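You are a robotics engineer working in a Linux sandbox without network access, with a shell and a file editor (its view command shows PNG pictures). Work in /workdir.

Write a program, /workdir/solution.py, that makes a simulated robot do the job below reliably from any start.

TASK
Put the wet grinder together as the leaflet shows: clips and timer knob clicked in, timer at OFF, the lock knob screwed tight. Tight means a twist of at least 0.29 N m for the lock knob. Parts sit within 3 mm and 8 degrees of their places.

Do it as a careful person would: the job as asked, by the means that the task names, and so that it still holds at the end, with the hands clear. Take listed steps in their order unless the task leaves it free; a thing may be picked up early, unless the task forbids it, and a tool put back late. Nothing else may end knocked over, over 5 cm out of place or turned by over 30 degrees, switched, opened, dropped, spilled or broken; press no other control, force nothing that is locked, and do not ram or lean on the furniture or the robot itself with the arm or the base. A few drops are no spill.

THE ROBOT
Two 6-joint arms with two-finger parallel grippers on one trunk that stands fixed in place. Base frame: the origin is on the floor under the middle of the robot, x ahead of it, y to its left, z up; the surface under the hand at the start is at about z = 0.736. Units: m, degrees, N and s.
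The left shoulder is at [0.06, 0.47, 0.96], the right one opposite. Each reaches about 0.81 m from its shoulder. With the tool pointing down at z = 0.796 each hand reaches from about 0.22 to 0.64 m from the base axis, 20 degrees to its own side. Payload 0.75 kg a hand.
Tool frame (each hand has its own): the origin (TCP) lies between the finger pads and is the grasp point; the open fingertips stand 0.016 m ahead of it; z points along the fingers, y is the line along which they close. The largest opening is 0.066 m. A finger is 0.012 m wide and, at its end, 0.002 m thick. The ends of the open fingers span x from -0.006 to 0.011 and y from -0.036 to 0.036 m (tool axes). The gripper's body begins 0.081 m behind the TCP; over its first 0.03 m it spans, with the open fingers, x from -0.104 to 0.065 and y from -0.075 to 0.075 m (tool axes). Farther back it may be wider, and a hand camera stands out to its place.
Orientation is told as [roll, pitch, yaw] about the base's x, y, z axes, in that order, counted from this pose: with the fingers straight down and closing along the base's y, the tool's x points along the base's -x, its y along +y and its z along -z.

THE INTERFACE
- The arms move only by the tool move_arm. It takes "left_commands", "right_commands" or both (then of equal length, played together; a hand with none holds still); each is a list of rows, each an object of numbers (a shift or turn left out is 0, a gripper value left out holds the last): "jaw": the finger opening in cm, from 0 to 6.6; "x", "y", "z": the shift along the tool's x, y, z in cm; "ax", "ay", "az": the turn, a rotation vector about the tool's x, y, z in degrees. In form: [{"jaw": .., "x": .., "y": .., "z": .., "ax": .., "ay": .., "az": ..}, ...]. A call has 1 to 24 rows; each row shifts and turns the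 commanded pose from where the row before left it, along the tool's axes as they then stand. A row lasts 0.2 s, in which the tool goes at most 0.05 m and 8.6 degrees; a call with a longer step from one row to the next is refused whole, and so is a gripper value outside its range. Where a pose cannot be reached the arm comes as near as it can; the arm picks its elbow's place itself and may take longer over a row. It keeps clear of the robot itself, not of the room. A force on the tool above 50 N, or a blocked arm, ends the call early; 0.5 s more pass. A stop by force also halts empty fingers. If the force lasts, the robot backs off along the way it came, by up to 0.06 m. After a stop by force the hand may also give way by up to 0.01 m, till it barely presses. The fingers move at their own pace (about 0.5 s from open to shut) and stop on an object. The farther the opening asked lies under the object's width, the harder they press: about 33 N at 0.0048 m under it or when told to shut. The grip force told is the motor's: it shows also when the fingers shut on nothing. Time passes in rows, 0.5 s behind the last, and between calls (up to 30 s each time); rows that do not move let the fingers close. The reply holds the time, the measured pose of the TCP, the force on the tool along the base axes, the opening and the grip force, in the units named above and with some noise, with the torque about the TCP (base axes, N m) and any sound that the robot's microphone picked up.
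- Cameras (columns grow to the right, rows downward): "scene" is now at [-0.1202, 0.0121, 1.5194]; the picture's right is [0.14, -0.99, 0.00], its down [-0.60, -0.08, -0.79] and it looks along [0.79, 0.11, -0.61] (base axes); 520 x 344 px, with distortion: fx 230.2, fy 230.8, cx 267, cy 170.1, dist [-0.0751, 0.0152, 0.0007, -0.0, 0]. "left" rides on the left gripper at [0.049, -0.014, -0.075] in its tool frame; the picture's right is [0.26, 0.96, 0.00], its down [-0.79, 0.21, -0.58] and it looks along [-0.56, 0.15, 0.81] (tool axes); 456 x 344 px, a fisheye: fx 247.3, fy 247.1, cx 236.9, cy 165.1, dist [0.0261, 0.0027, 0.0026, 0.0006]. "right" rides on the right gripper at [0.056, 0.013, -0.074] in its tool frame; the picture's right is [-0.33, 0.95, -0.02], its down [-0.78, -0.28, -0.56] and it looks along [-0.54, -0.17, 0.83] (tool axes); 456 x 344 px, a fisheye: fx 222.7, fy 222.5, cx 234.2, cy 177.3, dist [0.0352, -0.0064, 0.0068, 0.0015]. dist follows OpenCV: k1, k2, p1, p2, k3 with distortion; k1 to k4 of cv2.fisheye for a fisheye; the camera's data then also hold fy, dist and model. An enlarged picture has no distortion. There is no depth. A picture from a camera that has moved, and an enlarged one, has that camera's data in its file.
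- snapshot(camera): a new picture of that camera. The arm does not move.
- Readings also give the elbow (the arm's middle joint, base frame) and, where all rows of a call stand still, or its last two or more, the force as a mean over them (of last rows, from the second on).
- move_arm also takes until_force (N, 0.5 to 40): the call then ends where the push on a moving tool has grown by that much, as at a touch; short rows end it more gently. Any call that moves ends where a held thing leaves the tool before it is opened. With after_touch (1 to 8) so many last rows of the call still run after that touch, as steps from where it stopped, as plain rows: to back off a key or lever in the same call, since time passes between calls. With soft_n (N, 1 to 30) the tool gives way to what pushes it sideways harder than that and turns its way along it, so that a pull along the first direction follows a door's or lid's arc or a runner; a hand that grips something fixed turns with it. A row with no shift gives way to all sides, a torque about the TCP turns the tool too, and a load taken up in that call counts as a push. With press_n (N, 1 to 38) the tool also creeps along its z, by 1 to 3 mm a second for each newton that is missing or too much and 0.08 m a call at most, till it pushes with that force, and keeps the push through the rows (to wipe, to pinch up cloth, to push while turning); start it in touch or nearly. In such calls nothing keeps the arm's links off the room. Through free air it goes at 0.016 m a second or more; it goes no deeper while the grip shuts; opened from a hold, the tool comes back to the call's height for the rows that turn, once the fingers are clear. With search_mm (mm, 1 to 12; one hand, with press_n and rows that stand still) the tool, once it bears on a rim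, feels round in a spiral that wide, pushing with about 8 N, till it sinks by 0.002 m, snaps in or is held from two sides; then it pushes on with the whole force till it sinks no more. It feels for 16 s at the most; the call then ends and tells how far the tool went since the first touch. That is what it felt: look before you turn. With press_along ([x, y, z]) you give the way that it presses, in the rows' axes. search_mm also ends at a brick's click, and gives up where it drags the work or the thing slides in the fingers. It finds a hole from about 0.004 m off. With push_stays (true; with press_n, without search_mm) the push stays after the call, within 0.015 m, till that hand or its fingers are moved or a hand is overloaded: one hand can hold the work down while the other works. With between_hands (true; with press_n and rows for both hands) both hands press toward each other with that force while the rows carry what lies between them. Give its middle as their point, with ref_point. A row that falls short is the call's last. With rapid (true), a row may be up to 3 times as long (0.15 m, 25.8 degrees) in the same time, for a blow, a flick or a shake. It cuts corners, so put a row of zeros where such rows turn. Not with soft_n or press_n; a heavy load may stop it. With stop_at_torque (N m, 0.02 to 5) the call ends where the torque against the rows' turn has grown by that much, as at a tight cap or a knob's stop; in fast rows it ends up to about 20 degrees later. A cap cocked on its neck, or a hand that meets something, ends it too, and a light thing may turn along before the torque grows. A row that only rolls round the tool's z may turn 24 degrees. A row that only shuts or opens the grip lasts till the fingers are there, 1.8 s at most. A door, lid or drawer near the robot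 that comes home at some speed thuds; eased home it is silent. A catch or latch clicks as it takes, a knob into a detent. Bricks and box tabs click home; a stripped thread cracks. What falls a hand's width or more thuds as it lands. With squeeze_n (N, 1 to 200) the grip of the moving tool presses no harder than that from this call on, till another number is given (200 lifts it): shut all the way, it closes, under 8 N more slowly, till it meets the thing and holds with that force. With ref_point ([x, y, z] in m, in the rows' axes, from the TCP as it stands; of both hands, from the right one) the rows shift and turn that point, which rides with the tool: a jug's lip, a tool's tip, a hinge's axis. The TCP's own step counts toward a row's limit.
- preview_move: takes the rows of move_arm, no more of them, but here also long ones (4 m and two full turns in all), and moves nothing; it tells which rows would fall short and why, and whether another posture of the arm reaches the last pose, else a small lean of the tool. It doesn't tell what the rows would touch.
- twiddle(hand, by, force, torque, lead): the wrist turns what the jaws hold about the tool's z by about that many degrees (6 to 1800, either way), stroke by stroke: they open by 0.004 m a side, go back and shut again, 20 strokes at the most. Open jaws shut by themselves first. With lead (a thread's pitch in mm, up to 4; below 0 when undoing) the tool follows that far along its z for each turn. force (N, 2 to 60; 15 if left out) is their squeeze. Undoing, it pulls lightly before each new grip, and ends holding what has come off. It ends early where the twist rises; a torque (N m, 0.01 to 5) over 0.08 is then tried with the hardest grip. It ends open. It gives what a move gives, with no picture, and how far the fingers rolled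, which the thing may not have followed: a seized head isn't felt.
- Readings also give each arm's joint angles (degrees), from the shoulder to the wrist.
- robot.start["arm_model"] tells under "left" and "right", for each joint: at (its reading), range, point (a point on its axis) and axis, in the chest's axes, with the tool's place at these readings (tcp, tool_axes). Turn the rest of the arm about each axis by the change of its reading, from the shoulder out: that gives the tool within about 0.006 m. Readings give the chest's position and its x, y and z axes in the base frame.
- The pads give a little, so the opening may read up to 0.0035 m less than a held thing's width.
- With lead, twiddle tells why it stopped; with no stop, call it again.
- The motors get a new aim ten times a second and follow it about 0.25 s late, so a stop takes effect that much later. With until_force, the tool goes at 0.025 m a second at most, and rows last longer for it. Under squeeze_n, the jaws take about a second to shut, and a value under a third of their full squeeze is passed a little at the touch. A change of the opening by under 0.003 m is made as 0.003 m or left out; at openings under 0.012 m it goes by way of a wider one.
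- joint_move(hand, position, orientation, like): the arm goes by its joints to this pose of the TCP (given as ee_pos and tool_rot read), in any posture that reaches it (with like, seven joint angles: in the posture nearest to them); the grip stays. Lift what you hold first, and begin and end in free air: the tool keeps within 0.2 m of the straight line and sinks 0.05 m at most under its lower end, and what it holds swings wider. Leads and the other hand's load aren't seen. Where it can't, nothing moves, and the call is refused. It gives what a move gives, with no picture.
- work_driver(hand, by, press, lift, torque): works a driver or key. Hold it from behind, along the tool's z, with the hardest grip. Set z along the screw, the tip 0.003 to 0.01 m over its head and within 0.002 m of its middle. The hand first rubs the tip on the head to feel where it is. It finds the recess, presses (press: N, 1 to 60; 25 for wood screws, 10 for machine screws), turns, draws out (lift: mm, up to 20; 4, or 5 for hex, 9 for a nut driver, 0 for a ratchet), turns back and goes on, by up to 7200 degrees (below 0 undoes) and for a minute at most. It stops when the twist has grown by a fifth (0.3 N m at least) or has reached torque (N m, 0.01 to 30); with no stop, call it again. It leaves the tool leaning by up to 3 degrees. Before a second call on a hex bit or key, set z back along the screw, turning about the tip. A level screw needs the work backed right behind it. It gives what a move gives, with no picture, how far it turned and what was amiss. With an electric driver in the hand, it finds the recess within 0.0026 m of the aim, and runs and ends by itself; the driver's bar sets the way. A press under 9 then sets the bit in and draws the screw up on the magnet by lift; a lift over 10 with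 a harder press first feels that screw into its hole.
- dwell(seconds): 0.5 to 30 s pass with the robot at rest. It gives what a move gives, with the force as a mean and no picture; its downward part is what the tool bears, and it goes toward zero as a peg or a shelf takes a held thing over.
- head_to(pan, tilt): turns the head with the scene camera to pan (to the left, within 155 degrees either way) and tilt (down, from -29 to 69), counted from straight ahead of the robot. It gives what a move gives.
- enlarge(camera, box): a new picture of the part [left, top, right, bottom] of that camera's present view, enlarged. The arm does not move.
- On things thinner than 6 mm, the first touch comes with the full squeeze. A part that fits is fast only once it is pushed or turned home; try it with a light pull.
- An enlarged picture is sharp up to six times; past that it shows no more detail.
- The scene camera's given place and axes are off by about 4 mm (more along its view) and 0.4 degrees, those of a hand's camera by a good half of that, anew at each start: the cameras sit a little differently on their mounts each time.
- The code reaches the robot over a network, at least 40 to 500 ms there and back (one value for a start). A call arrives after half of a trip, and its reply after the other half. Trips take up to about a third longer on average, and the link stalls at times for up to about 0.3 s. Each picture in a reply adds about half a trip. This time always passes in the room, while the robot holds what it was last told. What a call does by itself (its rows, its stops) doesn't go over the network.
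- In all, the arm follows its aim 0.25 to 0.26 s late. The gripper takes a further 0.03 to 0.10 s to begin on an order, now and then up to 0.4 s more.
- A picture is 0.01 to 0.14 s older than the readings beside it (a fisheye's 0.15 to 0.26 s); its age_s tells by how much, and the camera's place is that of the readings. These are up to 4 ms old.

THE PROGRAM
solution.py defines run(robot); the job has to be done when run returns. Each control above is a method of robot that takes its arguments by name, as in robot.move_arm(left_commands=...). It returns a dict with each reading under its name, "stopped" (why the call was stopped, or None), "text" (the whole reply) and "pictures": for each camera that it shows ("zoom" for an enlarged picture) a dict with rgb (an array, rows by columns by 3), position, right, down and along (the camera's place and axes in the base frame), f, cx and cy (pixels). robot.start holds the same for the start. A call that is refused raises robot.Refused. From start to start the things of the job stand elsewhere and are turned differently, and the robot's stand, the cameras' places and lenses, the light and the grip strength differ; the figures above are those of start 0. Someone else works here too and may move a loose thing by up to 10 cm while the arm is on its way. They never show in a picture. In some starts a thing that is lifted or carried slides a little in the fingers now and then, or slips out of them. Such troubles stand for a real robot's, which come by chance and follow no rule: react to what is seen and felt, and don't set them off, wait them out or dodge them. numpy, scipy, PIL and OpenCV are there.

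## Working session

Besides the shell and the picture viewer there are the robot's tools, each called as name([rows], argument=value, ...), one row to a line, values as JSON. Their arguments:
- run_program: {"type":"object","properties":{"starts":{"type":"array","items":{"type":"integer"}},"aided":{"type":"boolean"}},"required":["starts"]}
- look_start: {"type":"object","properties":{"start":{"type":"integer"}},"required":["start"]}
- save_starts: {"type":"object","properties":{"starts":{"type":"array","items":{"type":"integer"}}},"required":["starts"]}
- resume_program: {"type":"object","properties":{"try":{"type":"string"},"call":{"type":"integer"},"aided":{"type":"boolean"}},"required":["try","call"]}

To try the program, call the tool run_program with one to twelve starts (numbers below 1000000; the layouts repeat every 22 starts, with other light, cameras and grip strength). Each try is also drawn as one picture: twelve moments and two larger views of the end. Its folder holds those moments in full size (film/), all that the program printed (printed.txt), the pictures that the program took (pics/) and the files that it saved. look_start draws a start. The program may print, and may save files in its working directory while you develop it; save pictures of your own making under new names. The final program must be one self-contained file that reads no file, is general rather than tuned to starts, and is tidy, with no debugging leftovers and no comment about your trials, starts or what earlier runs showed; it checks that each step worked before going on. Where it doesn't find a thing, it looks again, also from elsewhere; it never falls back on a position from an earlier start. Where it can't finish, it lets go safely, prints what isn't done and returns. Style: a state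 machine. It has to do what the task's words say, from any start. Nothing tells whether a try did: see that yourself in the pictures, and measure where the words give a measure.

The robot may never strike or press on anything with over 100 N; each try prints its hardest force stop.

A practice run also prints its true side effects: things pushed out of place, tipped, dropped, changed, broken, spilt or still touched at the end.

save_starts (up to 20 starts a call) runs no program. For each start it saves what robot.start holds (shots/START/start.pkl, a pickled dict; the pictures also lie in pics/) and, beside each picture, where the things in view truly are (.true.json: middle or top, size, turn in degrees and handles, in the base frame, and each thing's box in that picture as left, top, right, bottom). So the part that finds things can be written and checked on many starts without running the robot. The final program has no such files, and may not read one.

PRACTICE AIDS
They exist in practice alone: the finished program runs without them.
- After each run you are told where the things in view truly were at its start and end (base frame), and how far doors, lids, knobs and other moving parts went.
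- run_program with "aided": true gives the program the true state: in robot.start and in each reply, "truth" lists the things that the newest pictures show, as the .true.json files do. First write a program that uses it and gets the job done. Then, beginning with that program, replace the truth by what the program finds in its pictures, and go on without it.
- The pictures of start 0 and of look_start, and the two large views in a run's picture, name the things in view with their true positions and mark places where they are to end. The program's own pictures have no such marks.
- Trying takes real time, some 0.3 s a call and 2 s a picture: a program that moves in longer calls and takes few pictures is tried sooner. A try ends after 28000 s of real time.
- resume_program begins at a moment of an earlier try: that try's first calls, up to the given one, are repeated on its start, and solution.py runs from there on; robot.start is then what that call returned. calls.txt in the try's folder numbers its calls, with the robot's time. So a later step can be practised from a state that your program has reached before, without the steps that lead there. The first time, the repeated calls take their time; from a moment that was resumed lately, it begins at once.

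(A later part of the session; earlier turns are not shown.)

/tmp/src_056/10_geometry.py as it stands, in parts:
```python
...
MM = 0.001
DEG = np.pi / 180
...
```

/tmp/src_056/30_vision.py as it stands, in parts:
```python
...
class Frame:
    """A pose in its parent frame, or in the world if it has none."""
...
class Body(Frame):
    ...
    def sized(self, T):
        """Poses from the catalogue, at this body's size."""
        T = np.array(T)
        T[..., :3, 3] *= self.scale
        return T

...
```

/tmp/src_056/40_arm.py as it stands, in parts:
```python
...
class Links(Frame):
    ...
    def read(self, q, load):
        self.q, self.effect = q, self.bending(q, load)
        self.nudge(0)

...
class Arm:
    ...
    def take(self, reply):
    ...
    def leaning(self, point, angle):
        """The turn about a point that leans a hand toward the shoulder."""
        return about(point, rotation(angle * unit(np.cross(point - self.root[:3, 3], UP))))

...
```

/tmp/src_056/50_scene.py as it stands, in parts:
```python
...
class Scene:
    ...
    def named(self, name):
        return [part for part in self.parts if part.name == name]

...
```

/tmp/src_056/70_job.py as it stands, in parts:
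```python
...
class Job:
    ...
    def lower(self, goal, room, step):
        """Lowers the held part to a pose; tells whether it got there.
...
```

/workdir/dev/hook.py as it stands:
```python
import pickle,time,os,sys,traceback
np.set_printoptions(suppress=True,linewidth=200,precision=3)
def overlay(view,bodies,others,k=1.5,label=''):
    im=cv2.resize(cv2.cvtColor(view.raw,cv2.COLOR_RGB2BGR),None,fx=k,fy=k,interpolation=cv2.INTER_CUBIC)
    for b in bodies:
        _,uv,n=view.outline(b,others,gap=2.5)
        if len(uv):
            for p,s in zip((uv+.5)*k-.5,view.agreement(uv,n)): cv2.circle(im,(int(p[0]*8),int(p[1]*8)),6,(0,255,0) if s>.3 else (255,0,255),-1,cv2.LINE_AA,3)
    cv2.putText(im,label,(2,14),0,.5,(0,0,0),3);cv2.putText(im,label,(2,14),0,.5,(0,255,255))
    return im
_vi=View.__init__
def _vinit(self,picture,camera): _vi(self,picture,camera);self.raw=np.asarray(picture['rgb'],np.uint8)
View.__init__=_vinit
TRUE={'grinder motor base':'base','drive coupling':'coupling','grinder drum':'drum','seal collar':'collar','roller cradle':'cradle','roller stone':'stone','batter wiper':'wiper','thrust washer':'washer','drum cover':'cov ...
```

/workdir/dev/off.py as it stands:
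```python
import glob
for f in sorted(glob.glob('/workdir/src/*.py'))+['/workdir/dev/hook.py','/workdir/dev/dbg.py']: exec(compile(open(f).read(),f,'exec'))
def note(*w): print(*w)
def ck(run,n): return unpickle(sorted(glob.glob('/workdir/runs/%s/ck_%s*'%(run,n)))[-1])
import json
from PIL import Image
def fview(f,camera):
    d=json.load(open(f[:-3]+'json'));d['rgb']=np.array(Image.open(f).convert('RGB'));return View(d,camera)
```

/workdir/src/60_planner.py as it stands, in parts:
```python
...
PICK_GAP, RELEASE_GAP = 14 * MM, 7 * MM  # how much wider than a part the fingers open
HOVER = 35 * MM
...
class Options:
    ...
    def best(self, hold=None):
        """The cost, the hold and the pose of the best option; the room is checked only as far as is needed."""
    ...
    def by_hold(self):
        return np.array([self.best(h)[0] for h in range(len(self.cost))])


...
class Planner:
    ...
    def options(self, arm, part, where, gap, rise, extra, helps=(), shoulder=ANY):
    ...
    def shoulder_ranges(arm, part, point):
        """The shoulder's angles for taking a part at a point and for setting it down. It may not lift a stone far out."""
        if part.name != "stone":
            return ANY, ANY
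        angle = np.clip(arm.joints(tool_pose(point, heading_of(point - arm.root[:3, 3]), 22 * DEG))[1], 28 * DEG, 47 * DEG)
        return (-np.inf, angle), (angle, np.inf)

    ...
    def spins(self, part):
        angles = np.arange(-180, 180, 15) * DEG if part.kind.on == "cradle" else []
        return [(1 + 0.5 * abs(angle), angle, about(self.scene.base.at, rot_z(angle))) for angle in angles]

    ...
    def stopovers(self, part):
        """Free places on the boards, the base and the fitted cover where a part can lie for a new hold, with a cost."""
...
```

run_program(starts=[12,13,14,15,16])

```text
start 12: the program ran to its end; ended at 1228 s after 567 calls; force stops 0; side effects: none; picture: runs/056_start12/film.png
truly, at the start (base frame, m): grinder motor base middle [0.495, 0.005, 0.855], turned -84.0 degrees; drive coupling middle [0.404, -0.21, 0.761], turned 39.0 degrees; grinder drum middle [0.457, 0.293, 0.801], turned 75.0 degrees; seal collar middle [0.341, -0.32, 0.76], turned 55.0 degrees; roller cradle middle [0.62, -0.214, 0.787], turned 85.0 degrees; roller stone middle [0.506, -0.198, 0.783], turned 96.0 degrees; batter wiper middle [0.605, -0.364, 0.777], turned 126.0 degrees; roller stone middle [0.517, -0.304, 0.783], turned 96.0 degrees; batter wiper middle [0.534, -0.389, 0.777], turned -166.0 degrees; thrust washer middle [0.345, -0.363, 0.76], turned 150.0 degrees; drum cover middle [0.733, 0.316, 0.767], turned 42.0 degrees; axle clip middle [0.451, -0.266, 0.76], turned 9.0 degrees; axle clip middle [0.403, -0.275, 0.76], turned 146.0 degrees; lock knob middle [0.39, -0.394, 0.77], turned 152.0 degrees; timer knob middle [0.459, -0.402, 0.768], turned 122.0 degrees; parts board middle [0.517, -0.298, 0.752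], turned -84.0 degrees
truly, at the end (base frame, m): grinder motor base middle [0.397, -0.009, 0.855], turned -87.0 degrees; grinder drum middle [0.418, -0.008, 0.884], turned 16.0 degrees; seal collar middle [0.419, -0.008, 0.893], turned 16.0 degrees; roller cradle middle [0.419, -0.008, 0.892], turned 94.0 degrees; roller stone middle [0.416, 0.038, 0.881], turned 94.0 degrees; batter wiper middle [0.481, -0.003, 0.889], turned -85.0 degrees; roller stone middle [0.422, -0.054, 0.881], turned 94.0 degrees; batter wiper middle [0.356, -0.012, 0.889], turned 94.0 degrees; pressure sleeve middle [0.419, -0.008, 0.934], turned -95.0 degrees; thrust washer middle [0.419, -0.008, 0.948], turned -108.0 degrees; drum cover middle [0.419, -0.008, 0.934], turned -2.0 degrees; axle clip middle [0.414, 0.066, 0.899], turned -88.0 degrees; axle clip middle [0.424, -0.081, 0.899], turned 94.0 degrees; lock knob middle [0.419, -0.008, 0.966], turned 82.0 degrees; timer knob middle [0.301, -0.078, 0.842], turned -86.0 degrees; parts board middle [0.517, -0.299, 0.752], turned -84.0 degrees
the coupling is not where it was
The grinder is put together.
left: []

start 13: the program ran to its end; ended at 1092 s after 548 calls; force stops 3, the hardest at 50 N; side effects: none; picture: runs/056_start13/film.png
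truly, at the start (base frame, m): grinder motor base middle [0.513, -0.013, 0.857], turned 84.0 degrees; drive coupling middle [0.365, -0.192, 0.763], turned 116.0 degrees; grinder drum middle [0.37, 0.324, 0.802], turned 8.0 degrees; seal collar middle [0.474, -0.402, 0.762], turned -3.0 degrees; roller cradle middle [0.643, -0.262, 0.789], turned 54.0 degrees; roller stone middle [0.517, -0.218, 0.785], turned 88.0 degrees; batter wiper middle [0.625, -0.384, 0.778], turned -178.0 degrees; roller stone middle [0.514, -0.328, 0.785], turned 80.0 degrees; batter wiper middle [0.536, -0.394, 0.778], turned -137.0 degrees; pressure sleeve middle [0.56, 0.352, 0.767], turned 65.0 degrees; thrust washer middle [0.377, -0.308, 0.761], turned -108.0 degrees; drum cover middle [0.68, 0.264, 0.77], turned -109.0 degrees; axle clip middle [0.451, -0.227, 0.762], turned -119.0 degrees; axle clip middle [0.455, -0.281, 0.762], turned 116.0 degrees; lock knob middle [0.293, -0.371, 0.762], turned 75.0 degrees; timer knob middle [0.428, -0.351, 0.769], turned -34.0 degrees
truly, at the end (base frame, m): grinder motor base middle [0.42, -0.027, 0.857], turned 86.0 degrees; grinder drum middle [0.399, -0.025, 0.887], turned -19.0 degrees; seal collar middle [0.399, -0.025, 0.895], turned 55.0 degrees; roller cradle middle [0.398, -0.025, 0.895], turned 88.0 degrees; roller stone middle [0.4, 0.02, 0.883], turned 88.0 degrees; batter wiper middle [0.336, -0.023, 0.892], turned 89.0 degrees; roller stone middle [0.397, -0.068, 0.883], turned -92.0 degrees; batter wiper middle [0.462, -0.027, 0.892], turned -93.0 degrees; pressure sleeve middle [0.398, -0.025, 0.937], turned 19.0 degrees; thrust washer middle [0.399, -0.025, 0.951], turned -54.0 degrees; drum cover middle [0.399, -0.025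, 0.937], turned -145.0 degrees; axle clip middle [0.396, -0.099, 0.902], turned 86.0 degrees; axle clip middle [0.401, 0.049, 0.902], turned -100.0 degrees; lock knob middle [0.398, -0.025, 0.969], turned -102.0 degrees; timer knob middle [0.525, 0.029, 0.845], turned 88.0 degrees; parts board middle [0.515, -0.317, 0.754], turned -92.0 degrees
the left arm was stopped: stopped in row 8 (left hand): the held thing left the tool; the commanded pose is now the measured one
the drum has slipped out of the fingers
The grinder is put together.
left: []

start 14: the program ran to its end; ended at 1102 s after 574 calls; force stops 1, the hardest at 50 N; side effects: none; picture: runs/056_start14/film.png
truly, at the start (base frame, m): grinder motor base middle [0.557, 0.007, 0.849], turned 96.0 degrees; drive coupling middle [0.432, -0.193, 0.755], turned -83.0 degrees; grinder drum middle [0.466, 0.245, 0.794], turned 131.0 degrees; seal collar middle [0.421, -0.262, 0.754], turned -108.0 degrees; roller cradle middle [0.69, -0.247, 0.781], turned 79.0 degrees; roller stone middle [0.572, -0.22, 0.777], turned -88.0 degrees; batter wiper middle [0.702, -0.395, 0.77], turned -10.0 degrees; roller stone middle [0.578, -0.31, 0.778], turned 80.0 degrees; batter wiper middle [0.587, -0.414, 0.77], turned -4.0 degrees; pressure sleeve middle [0.574, 0.383, 0.759], turned 86.0 degrees; thrust washer middle [0.412, -0.362, 0.753], turned 128.0 degrees; drum cover middle [0.696, 0.29, 0.762], turned 122.0 degrees; axle clip middle [0.512, -0.215, 0.754], turned -53.0 degrees; axle clip middle [0.481, -0.305, 0.761], turned 69.0 degrees; lock knob middle [0.375, -0.416, 0.753], turned -67.0 degrees; timer knob middle [0.495, -0.388, 0.761], turned 117.0 degrees
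truly, at the end (base frame, m): grinder motor base middle [0.462, -0.002, 0.849], turned 97.0 degrees; grinder drum middle [0.441, -0.004, 0.879], turned 153.0 degrees; seal collar middle [0.441, -0.003, 0.888], turned -32.0 degrees; roller cradle middle [0.441, -0.004, 0.887], turned -81.0 degrees; roller stone middle [0.435, 0.039, 0.875], turned 99.0 degrees; batter wiper middle [0.504, 0.007, 0.884], turned -77.0 degrees; roller stone middle [0.448, -0.05, 0.875], turned 99.0 degrees; batter wiper middle [0.378, -0.014, 0.884], turned 101.0 degrees; pressure sleeve middle [0.441, -0.004, 0.929], turned 61.0 degrees; thrust washer middle [0.441, -0.004, 0.943], turned -144.0 degrees; drum cover middle [0.44, -0.003, 0.93], turned 89.0 degrees; axle clip middle [0.43, 0.07, 0.894], turned -81.0 degrees; axle clip middle [0.453, -0.077, 0.894], turned 99.0 degrees; lock knob middle [0.441, -0.004, 0.962], turned -18.0 degrees; timer knob middle [0.555, 0.075, 0.836], turned 97.0 degrees
the right arm was stopped: stopped in row 4 (right hand): the force on the tool passed its limit at 50 N (the readings are from after the stop); the commanded pose is now the measured one
the fingers did not get hold of the wiper
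the fingers did not get hold of the wiper
The grinder is put together.
left: []

start 15: the program ran to its end; ended at 677 s after 309 calls; force stops 15, the hardest at 50 N; side effects: none; picture: runs/056_start15/film.png
truly, at the start (base frame, m): grinder motor base middle [0.5, 0.139, 0.852], turned -82.0 degrees; drive coupling middle [0.358, -0.034, 0.758], turned 107.0 degrees; grinder drum middle [0.396, 0.438, 0.797], turned -178.0 degrees; seal collar middle [0.495, -0.262, 0.757], turned 113.0 degrees; roller cradle middle [0.637, -0.122, 0.785], turned 154.0 degrees; roller stone middle [0.508, -0.068, 0.78], turned 91.0 degrees; batter wiper middle [0.646, -0.273, 0.774], turned 117.0 degrees; roller stone middle [0.511, -0.175, 0.78], turned 91.0 degrees; batter wiper middle [0.574, -0.242, 0.774], turned -86.0 degrees; thrust washer middle [0.414, -0.161, 0.757], turned -145.0 degrees; drum cover middle [0.743, 0.401, 0.765], turned 38.0 degrees; axle clip middle [0.411, -0.052, 0.757], turned -47.0 degrees; axle clip middle [0.419, -0.101, 0.757], turned -141.0 degrees; lock knob middle [0.381, -0.271, 0.766], turned -123.0 degrees; timer knob middle [0.426, -0.237, 0.765], turned -98.0 degrees; parts board middle [0.51, -0.17, 0.749], turned -89.0 degrees
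truly, at the end (base frame, m): grinder motor base middle [0.377, 0.124, 0.852], turned -88.0 degrees; grinder drum middle [0.399, 0.125, 0.882], turned 120.0 degrees; roller cradle middle [0.399, 0.124, 0.89], turned -51.0 degrees; roller stone middle [0.428, -0.035, 0.78], turned 75.0 degrees; batter wiper middle [0.647, -0.275, 0.774], turned 117.0 degrees; roller stone middle [0.368, 0.162, 0.878], turned -51.0 degrees; batter wiper middle [0.575, -0.243, 0.774], turned -86.0 degrees; pressure sleeve middle [0.538, 0.524, 0.762], turned -159.0 degrees; thrust washer middle [0.416, -0.162, 0.757], turned -145.0 degrees; drum cover middle [0.743, 0.401, 0.765], turned 38.0 degrees; axle clip middle [0.391, -0.048, 0.757], turned -29.0 degrees; axle clip middle [0.421, -0.102, 0.757], turned -144.0 degrees; lock knob middle [0.383, -0.272, 0.766], turned -124.0 degrees; timer knob middle [0.427, -0.238, 0.765], turned -98.0 degrees; parts board middle [0.504, 0.413, 0.747], turned -87.0 degrees
: stopped in row 5 (left hand): the force on the tool passed its limit at 50 N (the readings are from after the stop); the commanded pose is now the measured one
the left arm was stopped: stopped in row 4 (left hand): the force on the tool passed its limit at 50 N (the readings are from after the stop); the commanded pose is now the measured one
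the left arm was stopped: stopped in row 5 (left hand): the force on the tool passed its limit at 50 N (the readings are from after the stop); the commanded pose is now the measured one
the left arm was stopped: stopped in row 3 (left hand): the force on the tool passed its limit at 50 N (the readings are from after the stop); the commanded pose is now the measured one
the left arm was stopped: stopped in row 3 (left hand): the force on the tool passed its limit at 50 N (the readings are from after the stop); the commanded pose is now the measured one
the left arm was stopped: stopped in row 5 (left hand): the force on the tool passed its limit at 50 N (the readings are from after the stop); the commanded pose is now the measured one
the left arm was stopped: stopped in row 4 (left hand): the force on the tool passed its limit at 50 N (the readings are from after the stop); the commanded pose is now the measured one
the left arm was stopped: stopped in row 5 (left hand): the force on the tool passed its limit at 50 N (the readings are from after the stop); the commanded pose is now the measured one
the left arm was stopped: stopped in row 3 (left hand): the force on the tool passed its limit at 50 N (the readings are from after the stop); the commanded pose is now the measured one
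the left arm was stopped: stopped in row 3 (left hand): the force on the tool passed its limit at 50 N (the readings are from after the stop); the commanded pose is now the measured one
the left arm was stopped: stopped in row 5 (left hand): the force on the tool passed its limit at 50 N (the readings are from after the stop); the commanded pose is now the measured one
the left arm was stopped: stopped in row 4 (left hand): the force on the tool passed its limit at 50 N (the readings are from after the stop); the commanded pose is now the measured one
the left arm was stopped: stopped in row 4 (left hand): the force on the tool passed its limit at 50 N (the readings are from after the stop); the commanded pose is now the measured one
Not put on: stone, clip, clip, wiper, wiper, sleeve, washer, lock knob, cover, timer knob
left: ['stone']

start 16: the program ran to its end; ended at 1162 s after 620 calls; force stops 0; side effects: none; picture: runs/056_start16/film.png
truly, at the start (base frame, m): grinder motor base middle [0.517, 0.03, 0.849], turned -86.0 degrees; drive coupling middle [0.397, -0.179, 0.753], turned -62.0 degrees; grinder drum middle [0.397, 0.354, 0.793], turned -160.0 degrees; seal collar middle [0.409, -0.234, 0.752], turned 6.0 degrees; roller cradle middle [0.705, -0.191, 0.78], turned 99.0 degrees; roller stone middle [0.565, -0.171, 0.776], turned 96.0 degrees; batter wiper middle [0.694, -0.313, 0.769], turned 57.0 degrees; roller stone middle [0.572, -0.255, 0.776], turned 108.0 degrees; batter wiper middle [0.579, -0.383, 0.769], turned -116.0 degrees; pressure sleeve middle [0.552, 0.447, 0.757], turned -176.0 degrees; thrust washer middle [0.453, -0.215, 0.751], turned -102.0 degrees; drum cover middle [0.715, 0.321, 0.76],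 turned -64.0 degrees; axle clip middle [0.462, -0.163, 0.759], turned 101.0 degrees; axle clip middle [0.508, -0.267, 0.752], turned -59.0 degrees; lock knob middle [0.415, -0.395, 0.761], turned -67.0 degrees; timer knob middle [0.486, -0.309, 0.759], turned 82.0 degrees
truly, at the end (base frame, m): grinder motor base middle [0.422, 0.02, 0.849], turned -88.0 degrees; grinder drum middle [0.444, 0.021, 0.879], turned 135.0 degrees; seal collar middle [0.444, 0.021, 0.888], turned 129.0 degrees; roller cradle middle [0.444, 0.021, 0.888], turned -88.0 degrees; roller stone middle [0.446, -0.027, 0.875], turned -89.0 degrees; batter wiper middle [0.38, 0.019, 0.884], turned 92.0 degrees; roller stone middle [0.442, 0.068, 0.875], turned -89.0 degrees; batter wiper middle [0.508, 0.023, 0.884], turned -89.0 degrees; pressure sleeve middle [0.445, 0.021, 0.93], turned 115.0 degrees; thrust washer middle [0.444, 0.021, 0.945], turned -119.0 degrees; drum cover middle [0.445, 0.022, 0.931], turned -105.0 degrees; axle clip middle [0.446, -0.055, 0.895], turned -88.0 degrees; axle clip middle [0.442, 0.097, 0.895], turned -92.0 degrees; lock knob middle [0.444, 0.021, 0.964], turned 35.0 degrees; timer knob middle [0.322, -0.049, 0.836], turned -87.0 degrees
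the collar is not where it was
The grinder is put together.
left: []
```

```bash
cd /workdir && grep -vE "^\S+ \S+   look" runs/056_start15/log.txt | awk '$1>135' | cut -c1-150 | head -90
```

```text
142 273s at grip [3.0, 0.1, 5.4]
142 273s TROUBLE the fingers did not get hold of the cradle
142 273s == recover cradle cpu 47 mem 484
147 282s == choose cradle cpu 47 mem 484
147 282s plan cradle right 8.5 45.0 False 0.0
147 282s == pick cradle cpu 49 mem 484
152 295s at grip [0.1, -1.1, 1.8]
153 296s width 27.5 25.5
154 297s == carry cradle cpu 49 mem 484
157 310s == align cradle cpu 50 mem 484
158 310s == put_back cradle cpu 52 mem 484
168 335s == choose cradle cpu 56 mem 484
168 335s == find cradle cpu 56 mem 484
181 354s == choose cradle cpu 64 mem 484
181 354s plan cradle right 7.2 45.1 False 0.0
181 354s == pick cradle cpu 65 mem 484
187 372s at grip [0.1, 1.2, 0.4]
188 373s width 25.1 25.5
189 375s == carry cradle cpu 66 mem 484
190 377s TROUBLE the right arm was stopped: stopped in row 5 (right hand): the force on the tool passed its limit at 50 N (the readings are from after
190 377s == recover cradle cpu 67 mem 484
191 377s == carry cradle cpu 67 mem 484
195 391s == align cradle cpu 67 mem 484
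196 391s align [-0.8, 2.7, -0.4, -1.8, 0.9, 1.0] [0.4, 0.1, -0.1, -1.3, 2.2, -0.2]
199 396s == insert cradle cpu 68 mem 484
200 398s insert 0 [0.4, -1.5, -8.6] [2.8, 2.1, 3.8]
201 400s insert 0 [1.0, -0.8, -0.4] [3.1, 0.1, 8.3]
201 400s == release cradle cpu 68 mem 484
205 404s seated cradle True [0.457, -0.239, 0.013, 0.115, 0.336, 0.228]
205 404s == choose cradle cpu 69 mem 484
205 404s == tick_off cradle cpu 69 mem 484
205 404s == choose stone cpu 69 mem 484
205 404s == examine stone cpu 81 mem 484
209 427s TROUBLE no good hold brings the stone to its place
209 427s == recover stone cpu 83 mem 484
213 433s == choose stone cpu 84 mem 484
213 433s plan stone right 43.4 21.6 False 150.0
213 433s == turn_cradle stone cpu 98 mem 484
213 433s stroke left 150.0 150.0 0.321
217 456s at grip [0.0, 0.1, 2.3]
218 458s width 24.0 25.5
222 466s turned -28.8
222 466s == choose stone cpu 99 mem 484
222 466s plan stone right 47.7 21.6 False 0.0
222 466s == pick stone cpu 113 mem 484
228 493s at grip [-0.541, -0.224, 0.389]
229 495s width 55.9 56.5
230 496s == carry stone cpu 114 mem 484
232 504s == align stone cpu 114 mem 484
233 504s align [-1.6, 1.1, -55.0, -4.4, 2.5, -0.2] [0.141, -0.049, -0.146, -0.066, 0.061, 0.03]
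235 507s align [-0.6, 0.3, 3.2, 0.1, 0.1, -0.2] [0.135, -0.041, -0.077, -0.146, 0.239, -0.248]
238 513s == insert stone cpu 116 mem 484
239 515s insert 0 [-1.2, -0.7, -10.3] [-5.8, -10.6, -3.0]
240 516s insert 0 [-0.4, -0.1, -3.5] [19.0, 33.5, -1.8]
240 516s == release stone cpu 116 mem 484
244 520s seated stone True [2.8, -0.3, -0.1, -0.0, 0.5, 0.1]
244 520s == choose stone cpu 117 mem 484
244 520s == tick_off stone cpu 117 mem 484
244 520s == choose stone cpu 117 mem 484
244 520s plan stone left 25.8 29.3 False -90.0
244 520s == turn_cradle stone cpu 124 mem 484
244 520s stroke left -90.0 -90.0 0.356
252 545s at grip [-0.7, -0.3, -1.2]
253 546s width 24.8 25.5
257 554s turned 60.2
257 554s == choose stone cpu 126 mem 484
257 554s plan stone left 24.6 29.3 False 0.0
257 554s == pick stone cpu 134 mem 484
261 573s at grip [-0.2, -0.0, 2.1]
262 574s width 56.4 56.5
263 576s == carry stone cpu 136 mem 484
264 578s TROUBLE the left arm was stopped: stopped in row 5 (left hand): the force on the tool passed its limit at 50 N (the readings are from after t
264 578s == recover stone cpu 136 mem 484
265 578s == carry stone cpu 139 mem 484
267 584s TROUBLE the left arm was stopped: stopped in row 5 (left hand): the force on the tool passed its limit at 50 N (the readings are from after t
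267 584s == recover stone cpu 140 mem 484
268 584s == carry stone cpu 142 mem 484
270 590s TROUBLE the left arm was stopped: stopped in row 4 (left hand): the force on the tool passed its limit at 50 N (the readings are from after t
270 590s == recover stone cpu 143 mem 484
271 590s == carry stone cpu 146 mem 484
273 596s TROUBLE the left arm was stopped: stopped in row 5 (left hand): the force on the tool passed its limit at 50 N (the readings are from after t
273 596s == recover stone cpu 146 mem 484
274 596s == put_back stone cpu 149 mem 484
274 596s == set_aside stone cpu 149 mem 484
276 603s TROUBLE the left arm was stopped: stopped in row 3 (left hand): the force on the tool passed its limit at 50 N (the readings are from after t
276 603s == recover stone cpu 150 mem 484
277 603s == put_back stone cpu 153 mem 484
277 603s == set_aside stone cpu 153 mem 484
279 609s TROUBLE the left arm was stopped: stopped in row 3 (left hand): the force on the tool passed its limit at 50 N (the readings are from after t
279 609s == recover stone cpu 155 mem 484
```

View /workdir/runs/056_start15/film.png

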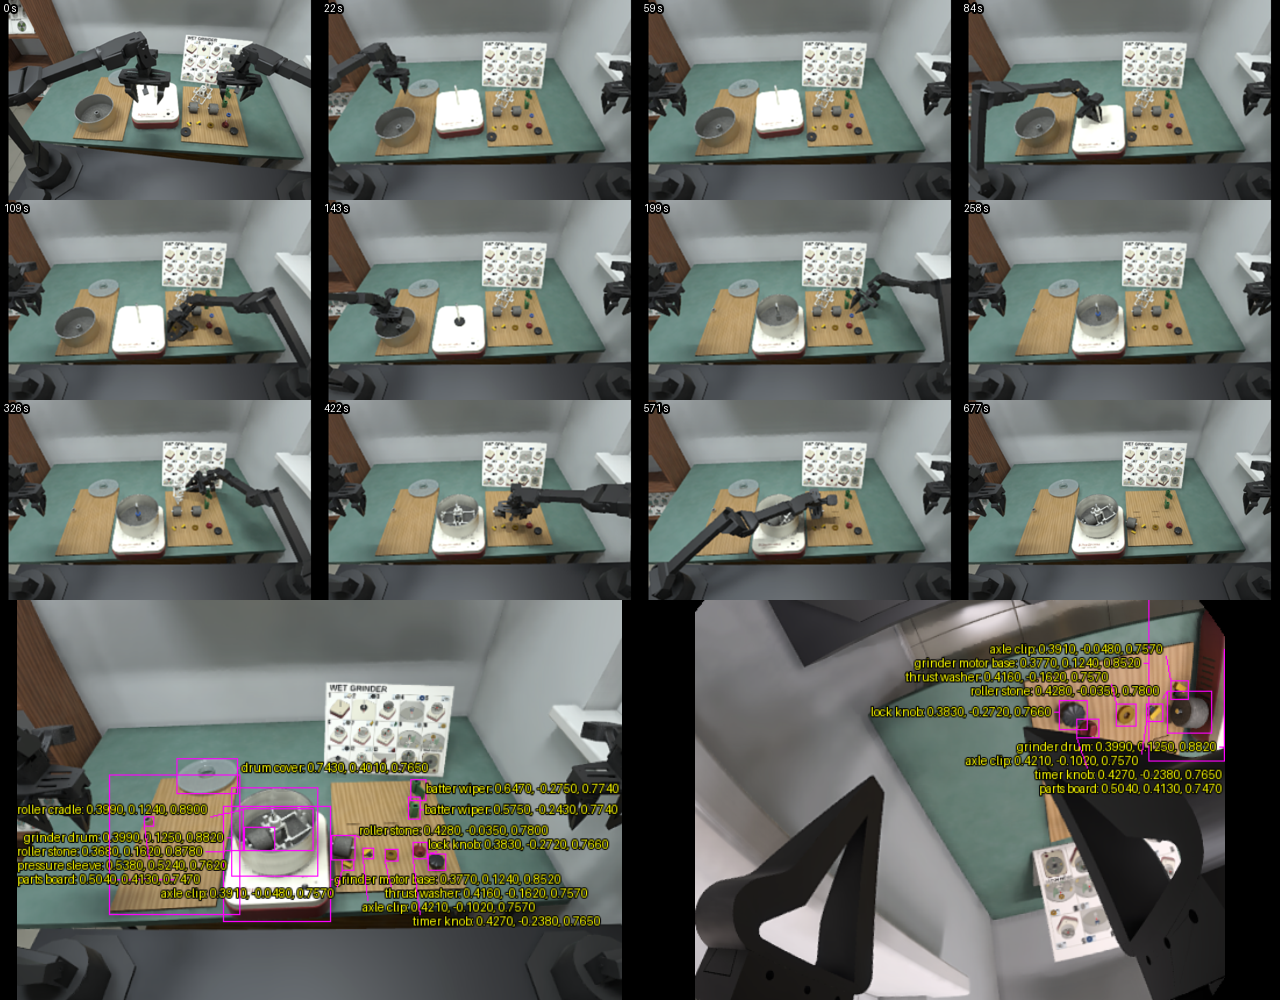

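```bash
cd /workdir && grep -E "plan|TROUBLE|pulled" runs/056_start15/log.txt | head -14 | cut -c1-140; cat > /tmp/t3.py <<'E'
exec(open('/workdir/dev/off.py').read())
import sys
J=ck(sys.argv[1],sys.argv[2]);p=J.part;P=J.planner;S=J.scene
print(p.name,p.at,S.base.at,[np.linalg.norm((S.base.at-a.root[:3,3])[:2]).round(3) for a in J.arms],np.polyval(S.front,0))
taken=[o.seat.T for o in S.named(p.name) if o.done]
p.seat=[Frame(T,S.named(p.kind.on)[0]) for T in p.sized(p.kind.seats) if not any(np.allclose(T,o,atol=.01) for o in taken)][0]
own=np.array([h.cost for h in p.kind.holds]);take={};seat={};lower={}
for arm in J.arms:
    higher,lower[arm]=P.shoulder_ranges(arm,p,p.at)
    take[arm]=P.options(arm,p,p.world,PICK_GAP,HOVER,0*own,[(3,0,arm.leaning(p.at,12*DEG))],higher)
    o=P.options(arm,p,p.seat.world,RELEASE_GAP,p.entry+7*MM,own,P.spins(p),lower[arm]);o.slack=p.kind.slack
    seat[arm]=o.by_hold()
    print(arm.side,'sh',np.degrees(higher[1]).round(),'take',take[arm].by_hold().round(0),'\n seat',seat[arm].round(0))
R={}
for extra,where in P.stopovers(p):
    k=tuple(where[:3,3].round(2))
    d=[P.options(a,p,where,RELEASE_GAP,HOVER,take[a].cost.min(1),(),lower[a]).best()[0] for a in J.arms[1:]]
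    u=[P.options(a,p,where,PICK_GAP,HOVER,seat[a],(),P.shoulder_ranges(a,p,where[:3,3])[0]).best()[0] for a in J.arms[:1]]
    R[k]=min(R.get(k,(np.inf,np.inf,np.inf)),(d[0]+u[0],d[0],u[0]))
for k,v in R.items(): print(np.array(k),np.round(v,1))
E
python /tmp/t3.py 056_start15 244_choose
```

```text
42 74s pulled left [-24.9, -2.4, 0.0] [-26.7, -3.6, -0.0] [0.691, 0.331, 0.0] 6.7
45 80s pulled left [-51.6, -6.1, 0.0] [-56.1, -8.8, -0.0] [2.4, 1.1, 0.0] 4.2
48 85s pulled left [-45.0, -5.0, 0.0] [-44.8, -5.1, 0.0] [2.5, 1.0, 0.0] 3.1
51 89s plan coupling right 1.7 40.0 False 0.0
70 128s plan drum left 0.241 12.6 False 0.0
102 188s plan collar right 2.9 39.8 False 0.0
133 250s plan cradle right 7.3 49.9 False 0.0
142 273s TROUBLE the fingers did not get hold of the cradle
147 282s plan cradle right 8.5 45.0 False 0.0
181 354s plan cradle right 7.2 45.1 False 0.0
190 377s TROUBLE the right arm was stopped: stopped in row 5 (right hand): the force on the tool passed its limit at 50 N (the readings are 
209 427s TROUBLE no good hold brings the stone to its place
213 433s plan stone right 43.4 21.6 False 150.0
222 466s plan stone right 47.7 21.6 False 0.0
stone [ 0.51  -0.068  0.776] [0.402 0.123 0.743] [np.float64(0.488), np.float64(0.684)] 0.2625130548263709
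left sh 47.0 take [ inf  inf 768.  inf  inf  inf  inf  inf  inf  inf  inf  25.  18.  19.  35. 294.  inf  inf  inf] 
 seat [11.  7.  7.  9. 11. 13. 12. 12. 11. 10. 11.  9.  8. 11. 13. 11.  8.  6.  6.]
right sh 47.0 take [1. 1. 1. 1. 2. 2. 3. 4. 4. 5. 5. 4. 3. 2. 1. 1. 1. 1. 1.] 
 seat [325. 267. 287. 254. 384. 413. 313. 314. 458. 442. 370. 359. 350. 303. 228.  44.  69. 206. 209.]
[ 0.63 -0.06  0.78] [inf 3.3 inf]
[ 0.63 -0.1   0.78] [inf  2. inf]
[ 0.66 -0.06  0.78] [inf 5.9 inf]
[ 0.63 -0.13  0.78] [inf 0.9 inf]
[ 0.66 -0.1   0.78] [inf  4. inf]
[0.34 0.32 0.78] [inf inf 6.4]
[ 0.66 -0.13  0.78] [inf 2.8 inf]
[ 0.63 -0.16  0.78] [inf 0.6 inf]
[0.37 0.32 0.78] [inf inf 6.4]
[0.31 0.35 0.78] [inf inf 6.5]
[0.34 0.35 0.78] [inf inf 6.4]
[ 0.66 -0.16  0.78] [inf 1.7 inf]
[0.37 0.35 0.78] [inf inf 6.4]
[0.31 0.38 0.78] [inf inf 6.5]
[0.4  0.35 0.78] [inf inf 6.3]
[ 0.66 -0.19  0.78] [inf 0.8 inf]
```

run_program(starts=[17,18,19,20,21])

```text
start 17: the program ran to its end; ended at 1268 s after 665 calls; force stops 0; side effects: none; picture: runs/057_start17/film.png
truly, at the start (base frame, m): grinder motor base middle [0.476, 0.031, 0.846], turned -82.0 degrees; drive coupling middle [0.385, -0.209, 0.755], turned -7.0 degrees; grinder drum middle [0.383, 0.328, 0.794], turned -155.0 degrees; seal collar middle [0.387, -0.145, 0.754], turned 165.0 degrees; roller cradle middle [0.656, -0.254, 0.781], turned 152.0 degrees; roller stone middle [0.473, -0.155, 0.776], turned 58.0 degrees; batter wiper middle [0.662, -0.358, 0.77], turned 81.0 degrees; roller stone middle [0.543, -0.298, 0.777], turned -92.0 degrees; batter wiper middle [0.508, -0.351, 0.77], turned 48.0 degrees; pressure sleeve middle [0.558, 0.398, 0.76], turned 101.0 degrees; thrust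 washer middle [0.361, -0.324, 0.754], turned 85.0 degrees; drum cover middle [0.675, 0.312, 0.762], turned 62.0 degrees; axle clip middle [0.479, -0.212, 0.754], turned -53.0 degrees; axle clip middle [0.469, -0.281, 0.754], turned -151.0 degrees; lock knob middle [0.325, -0.36, 0.753], turned -45.0 degrees; timer knob middle [0.452, -0.318, 0.761], turned 86.0 degrees
truly, at the end (base frame, m): grinder motor base middle [0.41, 0.025, 0.846], turned -83.0 degrees; grinder drum middle [0.43, 0.028, 0.875], turned -177.0 degrees; seal collar middle [0.431, 0.028, 0.884], turned 127.0 degrees; roller cradle middle [0.431, 0.028, 0.883], turned -82.0 degrees; roller stone middle [0.424, 0.072, 0.872], turned 97.0 degrees; batter wiper middle [0.369, 0.019, 0.88], turned 98.0 degrees; roller stone middle [0.438, -0.017, 0.872], turned -82.0 degrees; batter wiper middle [0.491, 0.036, 0.88], turned -82.0 degrees; pressure sleeve middle [0.431, 0.028, 0.924], turned 59.0 degrees; thrust washer middle [0.431, 0.028, 0.938], turned -132.0 degrees; drum cover middle [0.43, 0.029, 0.925], turned 31.0 degrees; axle clip middle [0.42, 0.099, 0.89], turned -83.0 degrees; axle clip middle [0.441, -0.044, 0.89], turned 98.0 degrees; lock knob middle [0.43, 0.028, 0.956], turned -85.0 degrees; timer knob middle [0.32, -0.048, 0.834], turned -82.0 degrees
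The grinder is put together.
left: []

start 18: the program ran to its end; ended at 1357 s after 736 calls; force stops 20, the hardest at 54 N; side effects: none; picture: runs/057_start18/film.png
truly, at the start (base frame, m): grinder motor base middle [0.554, -0.011, 0.86], turned -105.0 degrees; drive coupling middle [0.382, -0.214, 0.766], turned -161.0 degrees; grinder drum middle [0.476, 0.286, 0.806], turned -35.0 degrees; seal collar middle [0.316, -0.256, 0.755], turned -128.0 degrees; roller cradle middle [0.608, -0.27, 0.792], turned 73.0 degrees; roller stone middle [0.508, -0.219, 0.788], turned 86.0 degrees; batter wiper middle [0.642, -0.418, 0.781], turned -69.0 degrees; roller stone middle [0.501, -0.314, 0.788], turned 86.0 degrees; batter wiper middle [0.497, -0.401, 0.781], turned 47.0 degrees; thrust washer middle [0.37, -0.298, 0.764], turned -117.0 degrees; drum cover middle [0.759, 0.243, 0.773], turned -173.0 degrees; axle clip middle [0.444, -0.214, 0.772], turned 116.0 degrees; axle clip middle [0.446, -0.263, 0.772], turned 25.0 degrees; lock knob middle [0.284, -0.374, 0.764], turned 177.0 degrees; timer knob middle [0.411, -0.361, 0.772], turned 165.0 degrees; parts board middle [0.503, -0.309, 0.757], turned -94.0 degrees
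truly, at the end (base frame, m): grinder motor base middle [0.419, -0.012, 0.86], turned -103.0 degrees; grinder drum middle [0.441, -0.017, 0.89], turned 113.0 degrees; seal collar middle [0.44, -0.017, 0.899], turned -29.0 degrees; roller cradle middle [0.44, -0.017, 0.899], turned 76.0 degrees; roller stone middle [0.451, 0.027, 0.887], turned 76.0 degrees; batter wiper middle [0.502, -0.032, 0.895], turned -105.0 degrees; roller stone middle [0.429, -0.063, 0.887], turned 76.0 degrees; batter wiper middle [0.379, -0.002, 0.895], turned 76.0 degrees; pressure sleeve middle [0.441, -0.017, 0.941], turned 43.0 degrees; thrust washer middle [0.441, -0.017, 0.955], turned -17.0 degrees; drum cover middle [0.765, 0.248, 0.77], turned -174.0 degrees; axle clip middle [0.422, -0.09, 0.906], turned -104.0 degrees; axle clip middle [0.458, 0.055, 0.906], turned -104.0 degrees; lock knob middle [0.44, -0.017, 0.974], turned 54.0 degrees; timer knob middle [0.411, -0.366, 0.772], turned 166.0 degrees; parts board middle [0.502, -0.313, 0.757], turned -93.0 degrees
 was
the washer is not where it was
the left arm was stopped: stopped in row 5 (left hand): the force on the tool passed its limit at 50 N (the readings are from after the stop); the commanded pose is now the measured one
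the left arm was stopped: stopped in row 4 (left hand): the force on the tool passed its limit at 50 N (the readings are from after the stop); the commanded pose is now the measured one
the left arm was stopped: stopped in row 4 (left hand): the force on the tool passed its limit at 50 N (the readings are from after the stop); the commanded pose is now the measured one
the left arm was stopped: stopped in row 4 (left hand): the force on the tool passed its limit at 50 N (the readings are from after the stop); the commanded pose is now the measured one
the left arm was stopped: stopped in row 5 (left hand): the force on the tool passed its limit at 50 N (the readings are from after the stop); the commanded pose is now the measured one
the left arm was stopped: stopped in row 5 (left hand): the force on the tool passed its limit at 50 N (the readings are from after the stop); the commanded pose is now the measured one
the left arm was stopped: stopped in row 3 (left hand): the force on the tool passed its limit at 50 N (the readings are from after the stop); the commanded pose is now the measured one
the left arm was stopped: stopped in row 3 (left hand): the force on the tool passed its limit at 50 N (the readings are from after the stop); the commanded pose is now the measured one
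the left arm was stopped: stopped in row 4 (left hand): the force on the tool passed its limit at 50 N (the readings are from after the stop); the commanded pose is now the measured one
the left arm was stopped: stopped in row 5 (left hand): the force on the tool passed its limit at 50 N (the readings are from after the stop); the commanded pose is now the measured one
the left arm was stopped: stopped in row 4 (left hand): the force on the tool passed its limit at 50 N (the readings are from after the stop); the commanded pose is now the measured one
the left arm was stopped: stopped in row 3 (left hand): the force on the tool passed its limit at 50 N (the readings are from after the stop); the commanded pose is now the measured one
the left arm was stopped: stopped in row 3 (left hand): the force on the tool passed its limit at 50 N (the readings are from after the stop); the commanded pose is now the measured one
Not put on: cover, timer knob
left: ['cover']

start 19: the program ran to its end; ended at 1067 s after 512 calls; force stops 0; side effects: none; picture: runs/057_start19/film.png
truly, at the start (base frame, m): grinder motor base middle [0.506, -0.103, 0.853], turned -87.0 degrees; drive coupling middle [0.364, -0.299, 0.758], turned 175.0 degrees; grinder drum middle [0.359, 0.182, 0.796], turned -161.0 degrees; seal collar middle [0.374, -0.379, 0.757], turned -159.0 degrees; roller cradle middle [0.634, -0.344, 0.785], turned -111.0 degrees; roller stone middle [0.516, -0.313, 0.781], turned 95.0 degrees; batter wiper middle [0.678, -0.485, 0.774], turned 170.0 degrees; roller stone middle [0.525, -0.407, 0.781], turned 98.0 degrees; batter wiper middle [0.547, -0.522, 0.774], turned 178.0 degrees; pressure sleeve middle [0.523, 0.247, 0.761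], turned -136.0 degrees; thrust washer middle [0.39, -0.476, 0.756], turned 140.0 degrees; drum cover middle [0.699, 0.192, 0.764], turned 58.0 degrees; axle clip middle [0.436, -0.302, 0.757], turned 173.0 degrees; axle clip middle [0.421, -0.338, 0.757], turned -38.0 degrees; lock knob middle [0.405, -0.542, 0.766], turned -99.0 degrees; timer knob middle [0.445, -0.475, 0.764], turned 1.0 degrees
truly, at the end (base frame, m): grinder motor base middle [0.37, -0.087, 0.853], turned -83.0 degrees; grinder drum middle [0.392, -0.084, 0.883], turned 109.0 degrees; roller cradle middle [0.392, -0.084, 0.891], turned -82.0 degrees; roller stone middle [0.398, -0.13, 0.88], turned -83.0 degrees; batter wiper middle [0.455, -0.076, 0.888], turned -82.0 degrees; roller stone middle [0.386, -0.039, 0.88], turned 97.0 degrees; batter wiper middle [0.329, -0.093, 0.888], turned 97.0 degrees; pressure sleeve middle [0.392, -0.085, 0.934], turned 152.0 degrees; thrust washer middle [0.392, -0.085, 0.948], turned 136.0 degrees; drum cover middle [0.391, -0.084, 0.935], turned 17.0 degrees; axle clip middle [0.382, -0.01, 0.899], turned -82.0 degrees; axle clip middle [0.402, -0.159, 0.899], turned 102.0 degrees; lock knob middle [0.392, -0.085, 0.967], turned 31.0 degrees; timer knob middle [0.277, -0.165, 0.84], turned -83.0 degrees; parts board middle [0.526, -0.411, 0.749], turned -85.0 degrees
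the fingers did not get hold of the drum
the wiper does not go into its place
the sleeve is not where it was
The grinder is put together.
left: []

start 20: the program ran to its end; ended at 1181 s after 548 calls; force stops 0; side effects: none; picture: runs/057_start20/film.png
truly, at the start (base frame, m): grinder motor base middle [0.566, -0.02, 0.843], turned -78.0 degrees; drive coupling middle [0.417, -0.205, 0.753], turned -47.0 degrees; grinder drum middle [0.388, 0.289, 0.792], turned 112.0 degrees; seal collar middle [0.405, -0.272, 0.752], turned 162.0 degrees; roller cradle middle [0.689, -0.275, 0.778], turned -69.0 degrees; roller stone middle [0.573, -0.208, 0.774], turned 97.0 degrees; batter wiper middle [0.716, -0.414, 0.768], turned -175.0 degrees; roller stone middle [0.578, -0.325, 0.774], turned 92.0 degrees; batter wiper middle [0.612, -0.418, 0.768], turned -153.0 degrees; thrust washer middle [0.447, -0.341, 0.752], turned -125.0 degrees; drum cover middle [0.749, 0.274, 0.761], turned -33.0 degrees; axle clip middle [0.488, -0.307, 0.759], turned 91.0 degrees; lock knob middle [0.415, -0.433, 0.761], turned -52.0 degrees; timer knob middle [0.508, -0.365, 0.759], turned -103.0 degrees; parts board middle [0.578, -0.321, 0.745], turned -88.0 degrees
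truly, at the end (base frame, m): grinder motor base middle [0.442, -0.009, 0.843], turned -75.0 degrees; grinder drum middle [0.462, -0.004, 0.872], turned 40.0 degrees; seal collar middle [0.463, -0.004, 0.88], turned -129.0 degrees; roller cradle middle [0.462, -0.004, 0.88], turned -10.0 degrees; roller stone middle [0.506, -0.011, 0.868], turned 170.0 degrees; batter wiper middle [0.715, -0.414, 0.768], turned -175.0 degrees; roller stone middle [0.418, 0.004, 0.868], turned 170.0 degrees; batter wiper middle [0.452, -0.063, 0.876], turned 171.0 degrees; pressure sleeve middle [0.551, 0.395, 0.758], turned -71.0 degrees; thrust washer middle [0.447, -0.341, 0.752], turned -125.0 degrees; drum cover middle [0.749, 0.274, 0.761], turned -33.0 degrees; axle clip middle [0.392, 0.008, 0.887], turned -10.0 degrees; axle clip middle [0.532, -0.016, 0.887], turned 170.0 degrees; lock knob middle [0.415, -0.433, 0.761], turned -52.0 degrees; timer knob middle [0.508, -0.365, 0.759], turned -103.0 degrees
the stone does not go into its place
the stone does not go into its place
the stone does not go into its place
no good hold brings the wiper to its place
no good hold brings the wiper to its place
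no good hold brings the wiper to its place
no good hold brings the wiper to its place
no good hold brings the wiper to its place
no good hold brings the wiper to its place
no good hold brings the wiper to its place
no good hold brings the wiper to its place
the wiper is not where it was
no good hold brings the wiper to its place
no good hold brings the wiper to its place
no good hold brings the wiper to its place
no good hold brings the wiper to its place
no good hold brings the wiper to its place
no good hold brings the wiper to its place
no good hold brings the wiper to its place
no good hold brings the wiper to its place
no good hold brings the wiper to its place
no good hold brings the wiper to its place
Not put on: wiper, sleeve, washer, lock knob, cover, timer knob
left: ['wiper']

start 21: the program ran to its end; ended at 973 s after 488 calls; force stops 0; side effects: none; picture: runs/057_start21/film.png
truly, at the start (base frame, m): grinder motor base middle [0.439, -0.055, 0.845], turned -90.0 degrees; drive coupling middle [0.299, -0.282, 0.751], turned 119.0 degrees; grinder drum middle [0.286, 0.204, 0.789], turned 153.0 degrees; seal collar middle [0.311, -0.358, 0.75], turned 112.0 degrees; roller cradle middle [0.568, -0.281, 0.777], turned -86.0 degrees; roller stone middle [0.402, -0.254, 0.773], turned 104.0 degrees; batter wiper middle [0.562, -0.419, 0.766], turned -69.0 degrees; roller stone middle [0.463, -0.369, 0.773], turned -80.0 degrees; batter wiper middle [0.485, -0.425, 0.766], turned 108.0 degrees; pressure sleeve middle [0.403, 0.32, 0.753], turned 170.0 degrees; thrust washer middle [0.324, -0.399, 0.749], turned -126.0 degrees; drum cover middle [0.609, 0.245, 0.756], turned -103.0 degrees; axle clip middle [0.354, -0.345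, 0.75], turned 35.0 degrees; axle clip middle [0.404, -0.368, 0.75], turned 142.0 degrees; lock knob middle [0.349, -0.467, 0.759], turned 106.0 degrees; timer knob middle [0.375, -0.407, 0.757], turned -56.0 degrees
truly, at the end (base frame, m): grinder motor base middle [0.369, -0.038, 0.845], turned -89.0 degrees; grinder drum middle [0.391, -0.037, 0.875], turned -166.0 degrees; roller cradle middle [0.391, -0.037, 0.884], turned -87.0 degrees; roller stone middle [0.388, 0.009, 0.872], turned 94.0 degrees; batter wiper middle [0.327, -0.041, 0.881], turned 93.0 degrees; roller stone middle [0.393, -0.081, 0.872], turned -87.0 degrees; batter wiper middle [0.454, -0.033, 0.881], turned -87.0 degrees; pressure sleeve middle [0.39, -0.037, 0.926], turned -167.0 degrees; thrust washer middle [0.39, -0.037, 0.94], turned -16.0 degrees; drum cover middle [0.391, -0.038, 0.927], turned -136.0 degrees; axle clip middle [0.395, -0.112, 0.891], turned 92.0 degrees; axle clip middle [0.386, 0.038, 0.891], turned -86.0 degrees; lock knob middle [0.39, -0.037, 0.959], turned -142.0 degrees; timer knob middle [0.268, -0.105, 0.832], turned -88.0 degrees; parts board middle [0.462, -0.363, 0.741], turned -84.0 degrees; parts board middle [0.427, 0.24, 0.739], turned -83.0 degrees
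The grinder is put together.
left: []
```

```bash
cd /workdir && grep -E "plan|TROUBLE|stopped" runs/057_start18/log.txt | head -36 | cut -c1-110; grep -n "cover" runs/057_start18/log.txt | grep -v look | head -14 | cut -c1-100; cat tools/rows.py tools/f.py
```

```text
49 86s plan coupling right 1.3 34.9 False 0.0
65 114s plan drum left 3.6 32.5 False 0.0
88 176s the left arm was stopped: stopped in row 20 (left hand): the force on the tool p
91 185s the left arm was stopped: stopped in row 20 (left hand): the force on the tool p
94 194s the left arm was stopped: stopped in row 19 (left hand): the force on the tool p
101 203s TROUBLE the left arm was stopped: stopped in row 5 (left hand): the force on the tool passed its limi
104 207s TROUBLE the left arm was stopped: stopped in row 5 (left hand): the force on the tool passed its limi
165 281s TROUBLE the drum is not to be seen
173 287s plan drum left 3.9 32.6 False 0.0
182 305s TROUBLE the left arm was stopped: stopped in row 9 (left hand): the arm was blocked; the commanded po
193 340s TROUBLE the left arm was stopped: stopped in row 12 (left hand): the force on the tool passed its lim
202 353s the left arm was stopped: stopped in row 21 (left hand): the force on the tool p
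215 375s plan collar right 0.641 20.1 False 0.0
232 404s plan cradle right 0.355 20.2 False 0.0
249 434s plan stone right 2.4 16.2 False 0.0
267 478s plan stone right 5.3 24.1 False 0.0
286 518s plan clip right 0.9 0.564 False 0.0
288 525s TROUBLE the clip is not where it was
295 531s plan clip right 11.3 10.2 True 0.0
310 566s plan clip right 3.5 57.9 False 0.0
387 691s plan clip right 2.4 31.7 False 0.0
458 809s plan wiper right 1.8 35.4 False 0.0
476 842s plan wiper right 0.22 10.0 False 0.0
501 886s plan sleeve left 0.502 25.1 False 0.0
520 921s plan washer right 0.519 20.0 False 0.0
524 933s TROUBLE the washer is not where it was
531 940s plan washer right 0.636 20.2 False 0.0
546 967s plan lock knob right 0.712 19.8 False 0.0
653 1222s plan cover left 5.0 40.2 False 0.0
664 1246s TROUBLE the left arm was stopped: stopped in row 5 (left hand): the force on the tool passed its lim
667 1250s TROUBLE the left arm was stopped: stopped in row 4 (left hand): the force on the tool passed its lim
670 1254s TROUBLE the left arm was stopped: stopped in row 4 (left hand): the force on the tool passed its lim
673 1259s TROUBLE the left arm was stopped: stopped in row 4 (left hand): the force on the tool passed its lim
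676 1263s TROUBLE the left arm was stopped: stopped in row 5 (left hand): the force on the tool passed its lim
684 1273s plan cover left 4.9 40.2 False 0.0
692 1288s TROUBLE the left arm was stopped: stopped in row 5 (left hand): the force on the tool passed its lim
76:101 203s == recover drum cpu 32 mem 484
78:104 207s == recover drum cpu 32 mem 484
113:165 281s == recover drum cpu 47 mem 484
128:182 305s == recover drum cpu 49 mem 484
136:193 340s == recover drum cpu 51 mem 484
239:288 525s == recover clip cpu 87 mem 484
449:524 933s == recover washer cpu 151 mem 484
553:653 1222s == choose cover cpu 179 mem 484
554:653 1222s plan cover left 5.0 40.2 False 0.0
555:653 1222s == pick cover cpu 179 mem 484
560:664 1246s == recover cover cpu 180 mem 484
562:665 1246s == carry cover cpu 181 mem 484
564:667 1250s == recover cover cpu 182 mem 484
566:668 1250s == carry cover cpu 183 mem 484
# aim joint angles per row of a call: rows.py RUN CALL
import sys
exec(open('/workdir/dev/off.py').read())
L=pickle.load(open('/workdir/runs/%s/calls.pkl'%sys.argv[1],'rb'));aim={};prev=None
for n,k,kw,r in L:
    if k=='joint_move': aim[kw['hand']]=pose(kw['position'],Rotation.from_euler('xyz',kw['orientation'],degrees=True).as_matrix()@FINGERS_DOWN)
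    if k=='move_arm':
        s='left' if 'left_commands' in kw else 'right';sg=1 if s=='left' else -1;root=pose((.06,sg*.47,.96));show=str(n) in sys.argv[2:]
        Q=lambda r:np.array(r[s+'_joint angles'])[[0,1,3,4,5,6]]*[-sg,1,1,-sg,1,-sg]
        if show: print(n,'from',Q(prev),prev[s+'_ee_pos'],prev[s+'_contact_force'])
        m=re.search(r'row (\d+)',r['stopped'] or '')
        for i,w in enumerate(kw[s+'_commands']):
            if s not in aim: break
            aim[s]=aim[s]@pose([w.get(c,0)/100 for c in 'xyz'],rotation(np.radians([w.get('a'+c,0) for c in 'xyz'])))
            if show and (not m or i<=int(m[1])): print('  ',i+1,np.degrees(backward(inverse(root)@aim[s])).round(1),aim[s][:3,3].round(3))
        if show: print(' to',Q(r),r[s+'_ee_pos'],r[s+'_contact_force'],(r['stopped'] or '')[11:60])
    if 'left_ee_pos' in r: prev=r
import pickle,sys,glob
d=sorted(glob.glob('/workdir/runs/'+sys.argv[1]+'*'))[-1];a,b=int(sys.argv[2]),int(sys.argv[3])
for n,k,kw,r in pickle.load(open(d+'/calls.pkl','rb')):
    if a<=n<=b and k not in('snapshot','enlarge'):
        s=kw.get('hand') or ('left' if 'left_commands' in kw else 'right')
        print(n,k[:5],s[0],len(kw.get(s+'_commands',[])),r[s+'_ee_pos'],'F',r[s+'_contact_force'],'M',r[s+'_moment'],'q',[round(x) for i,x in enumerate(r[s+'_joint angles']) if i!=2],r[s+'_gripper_width'],(r['stopped'] or '')[11:70])
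```

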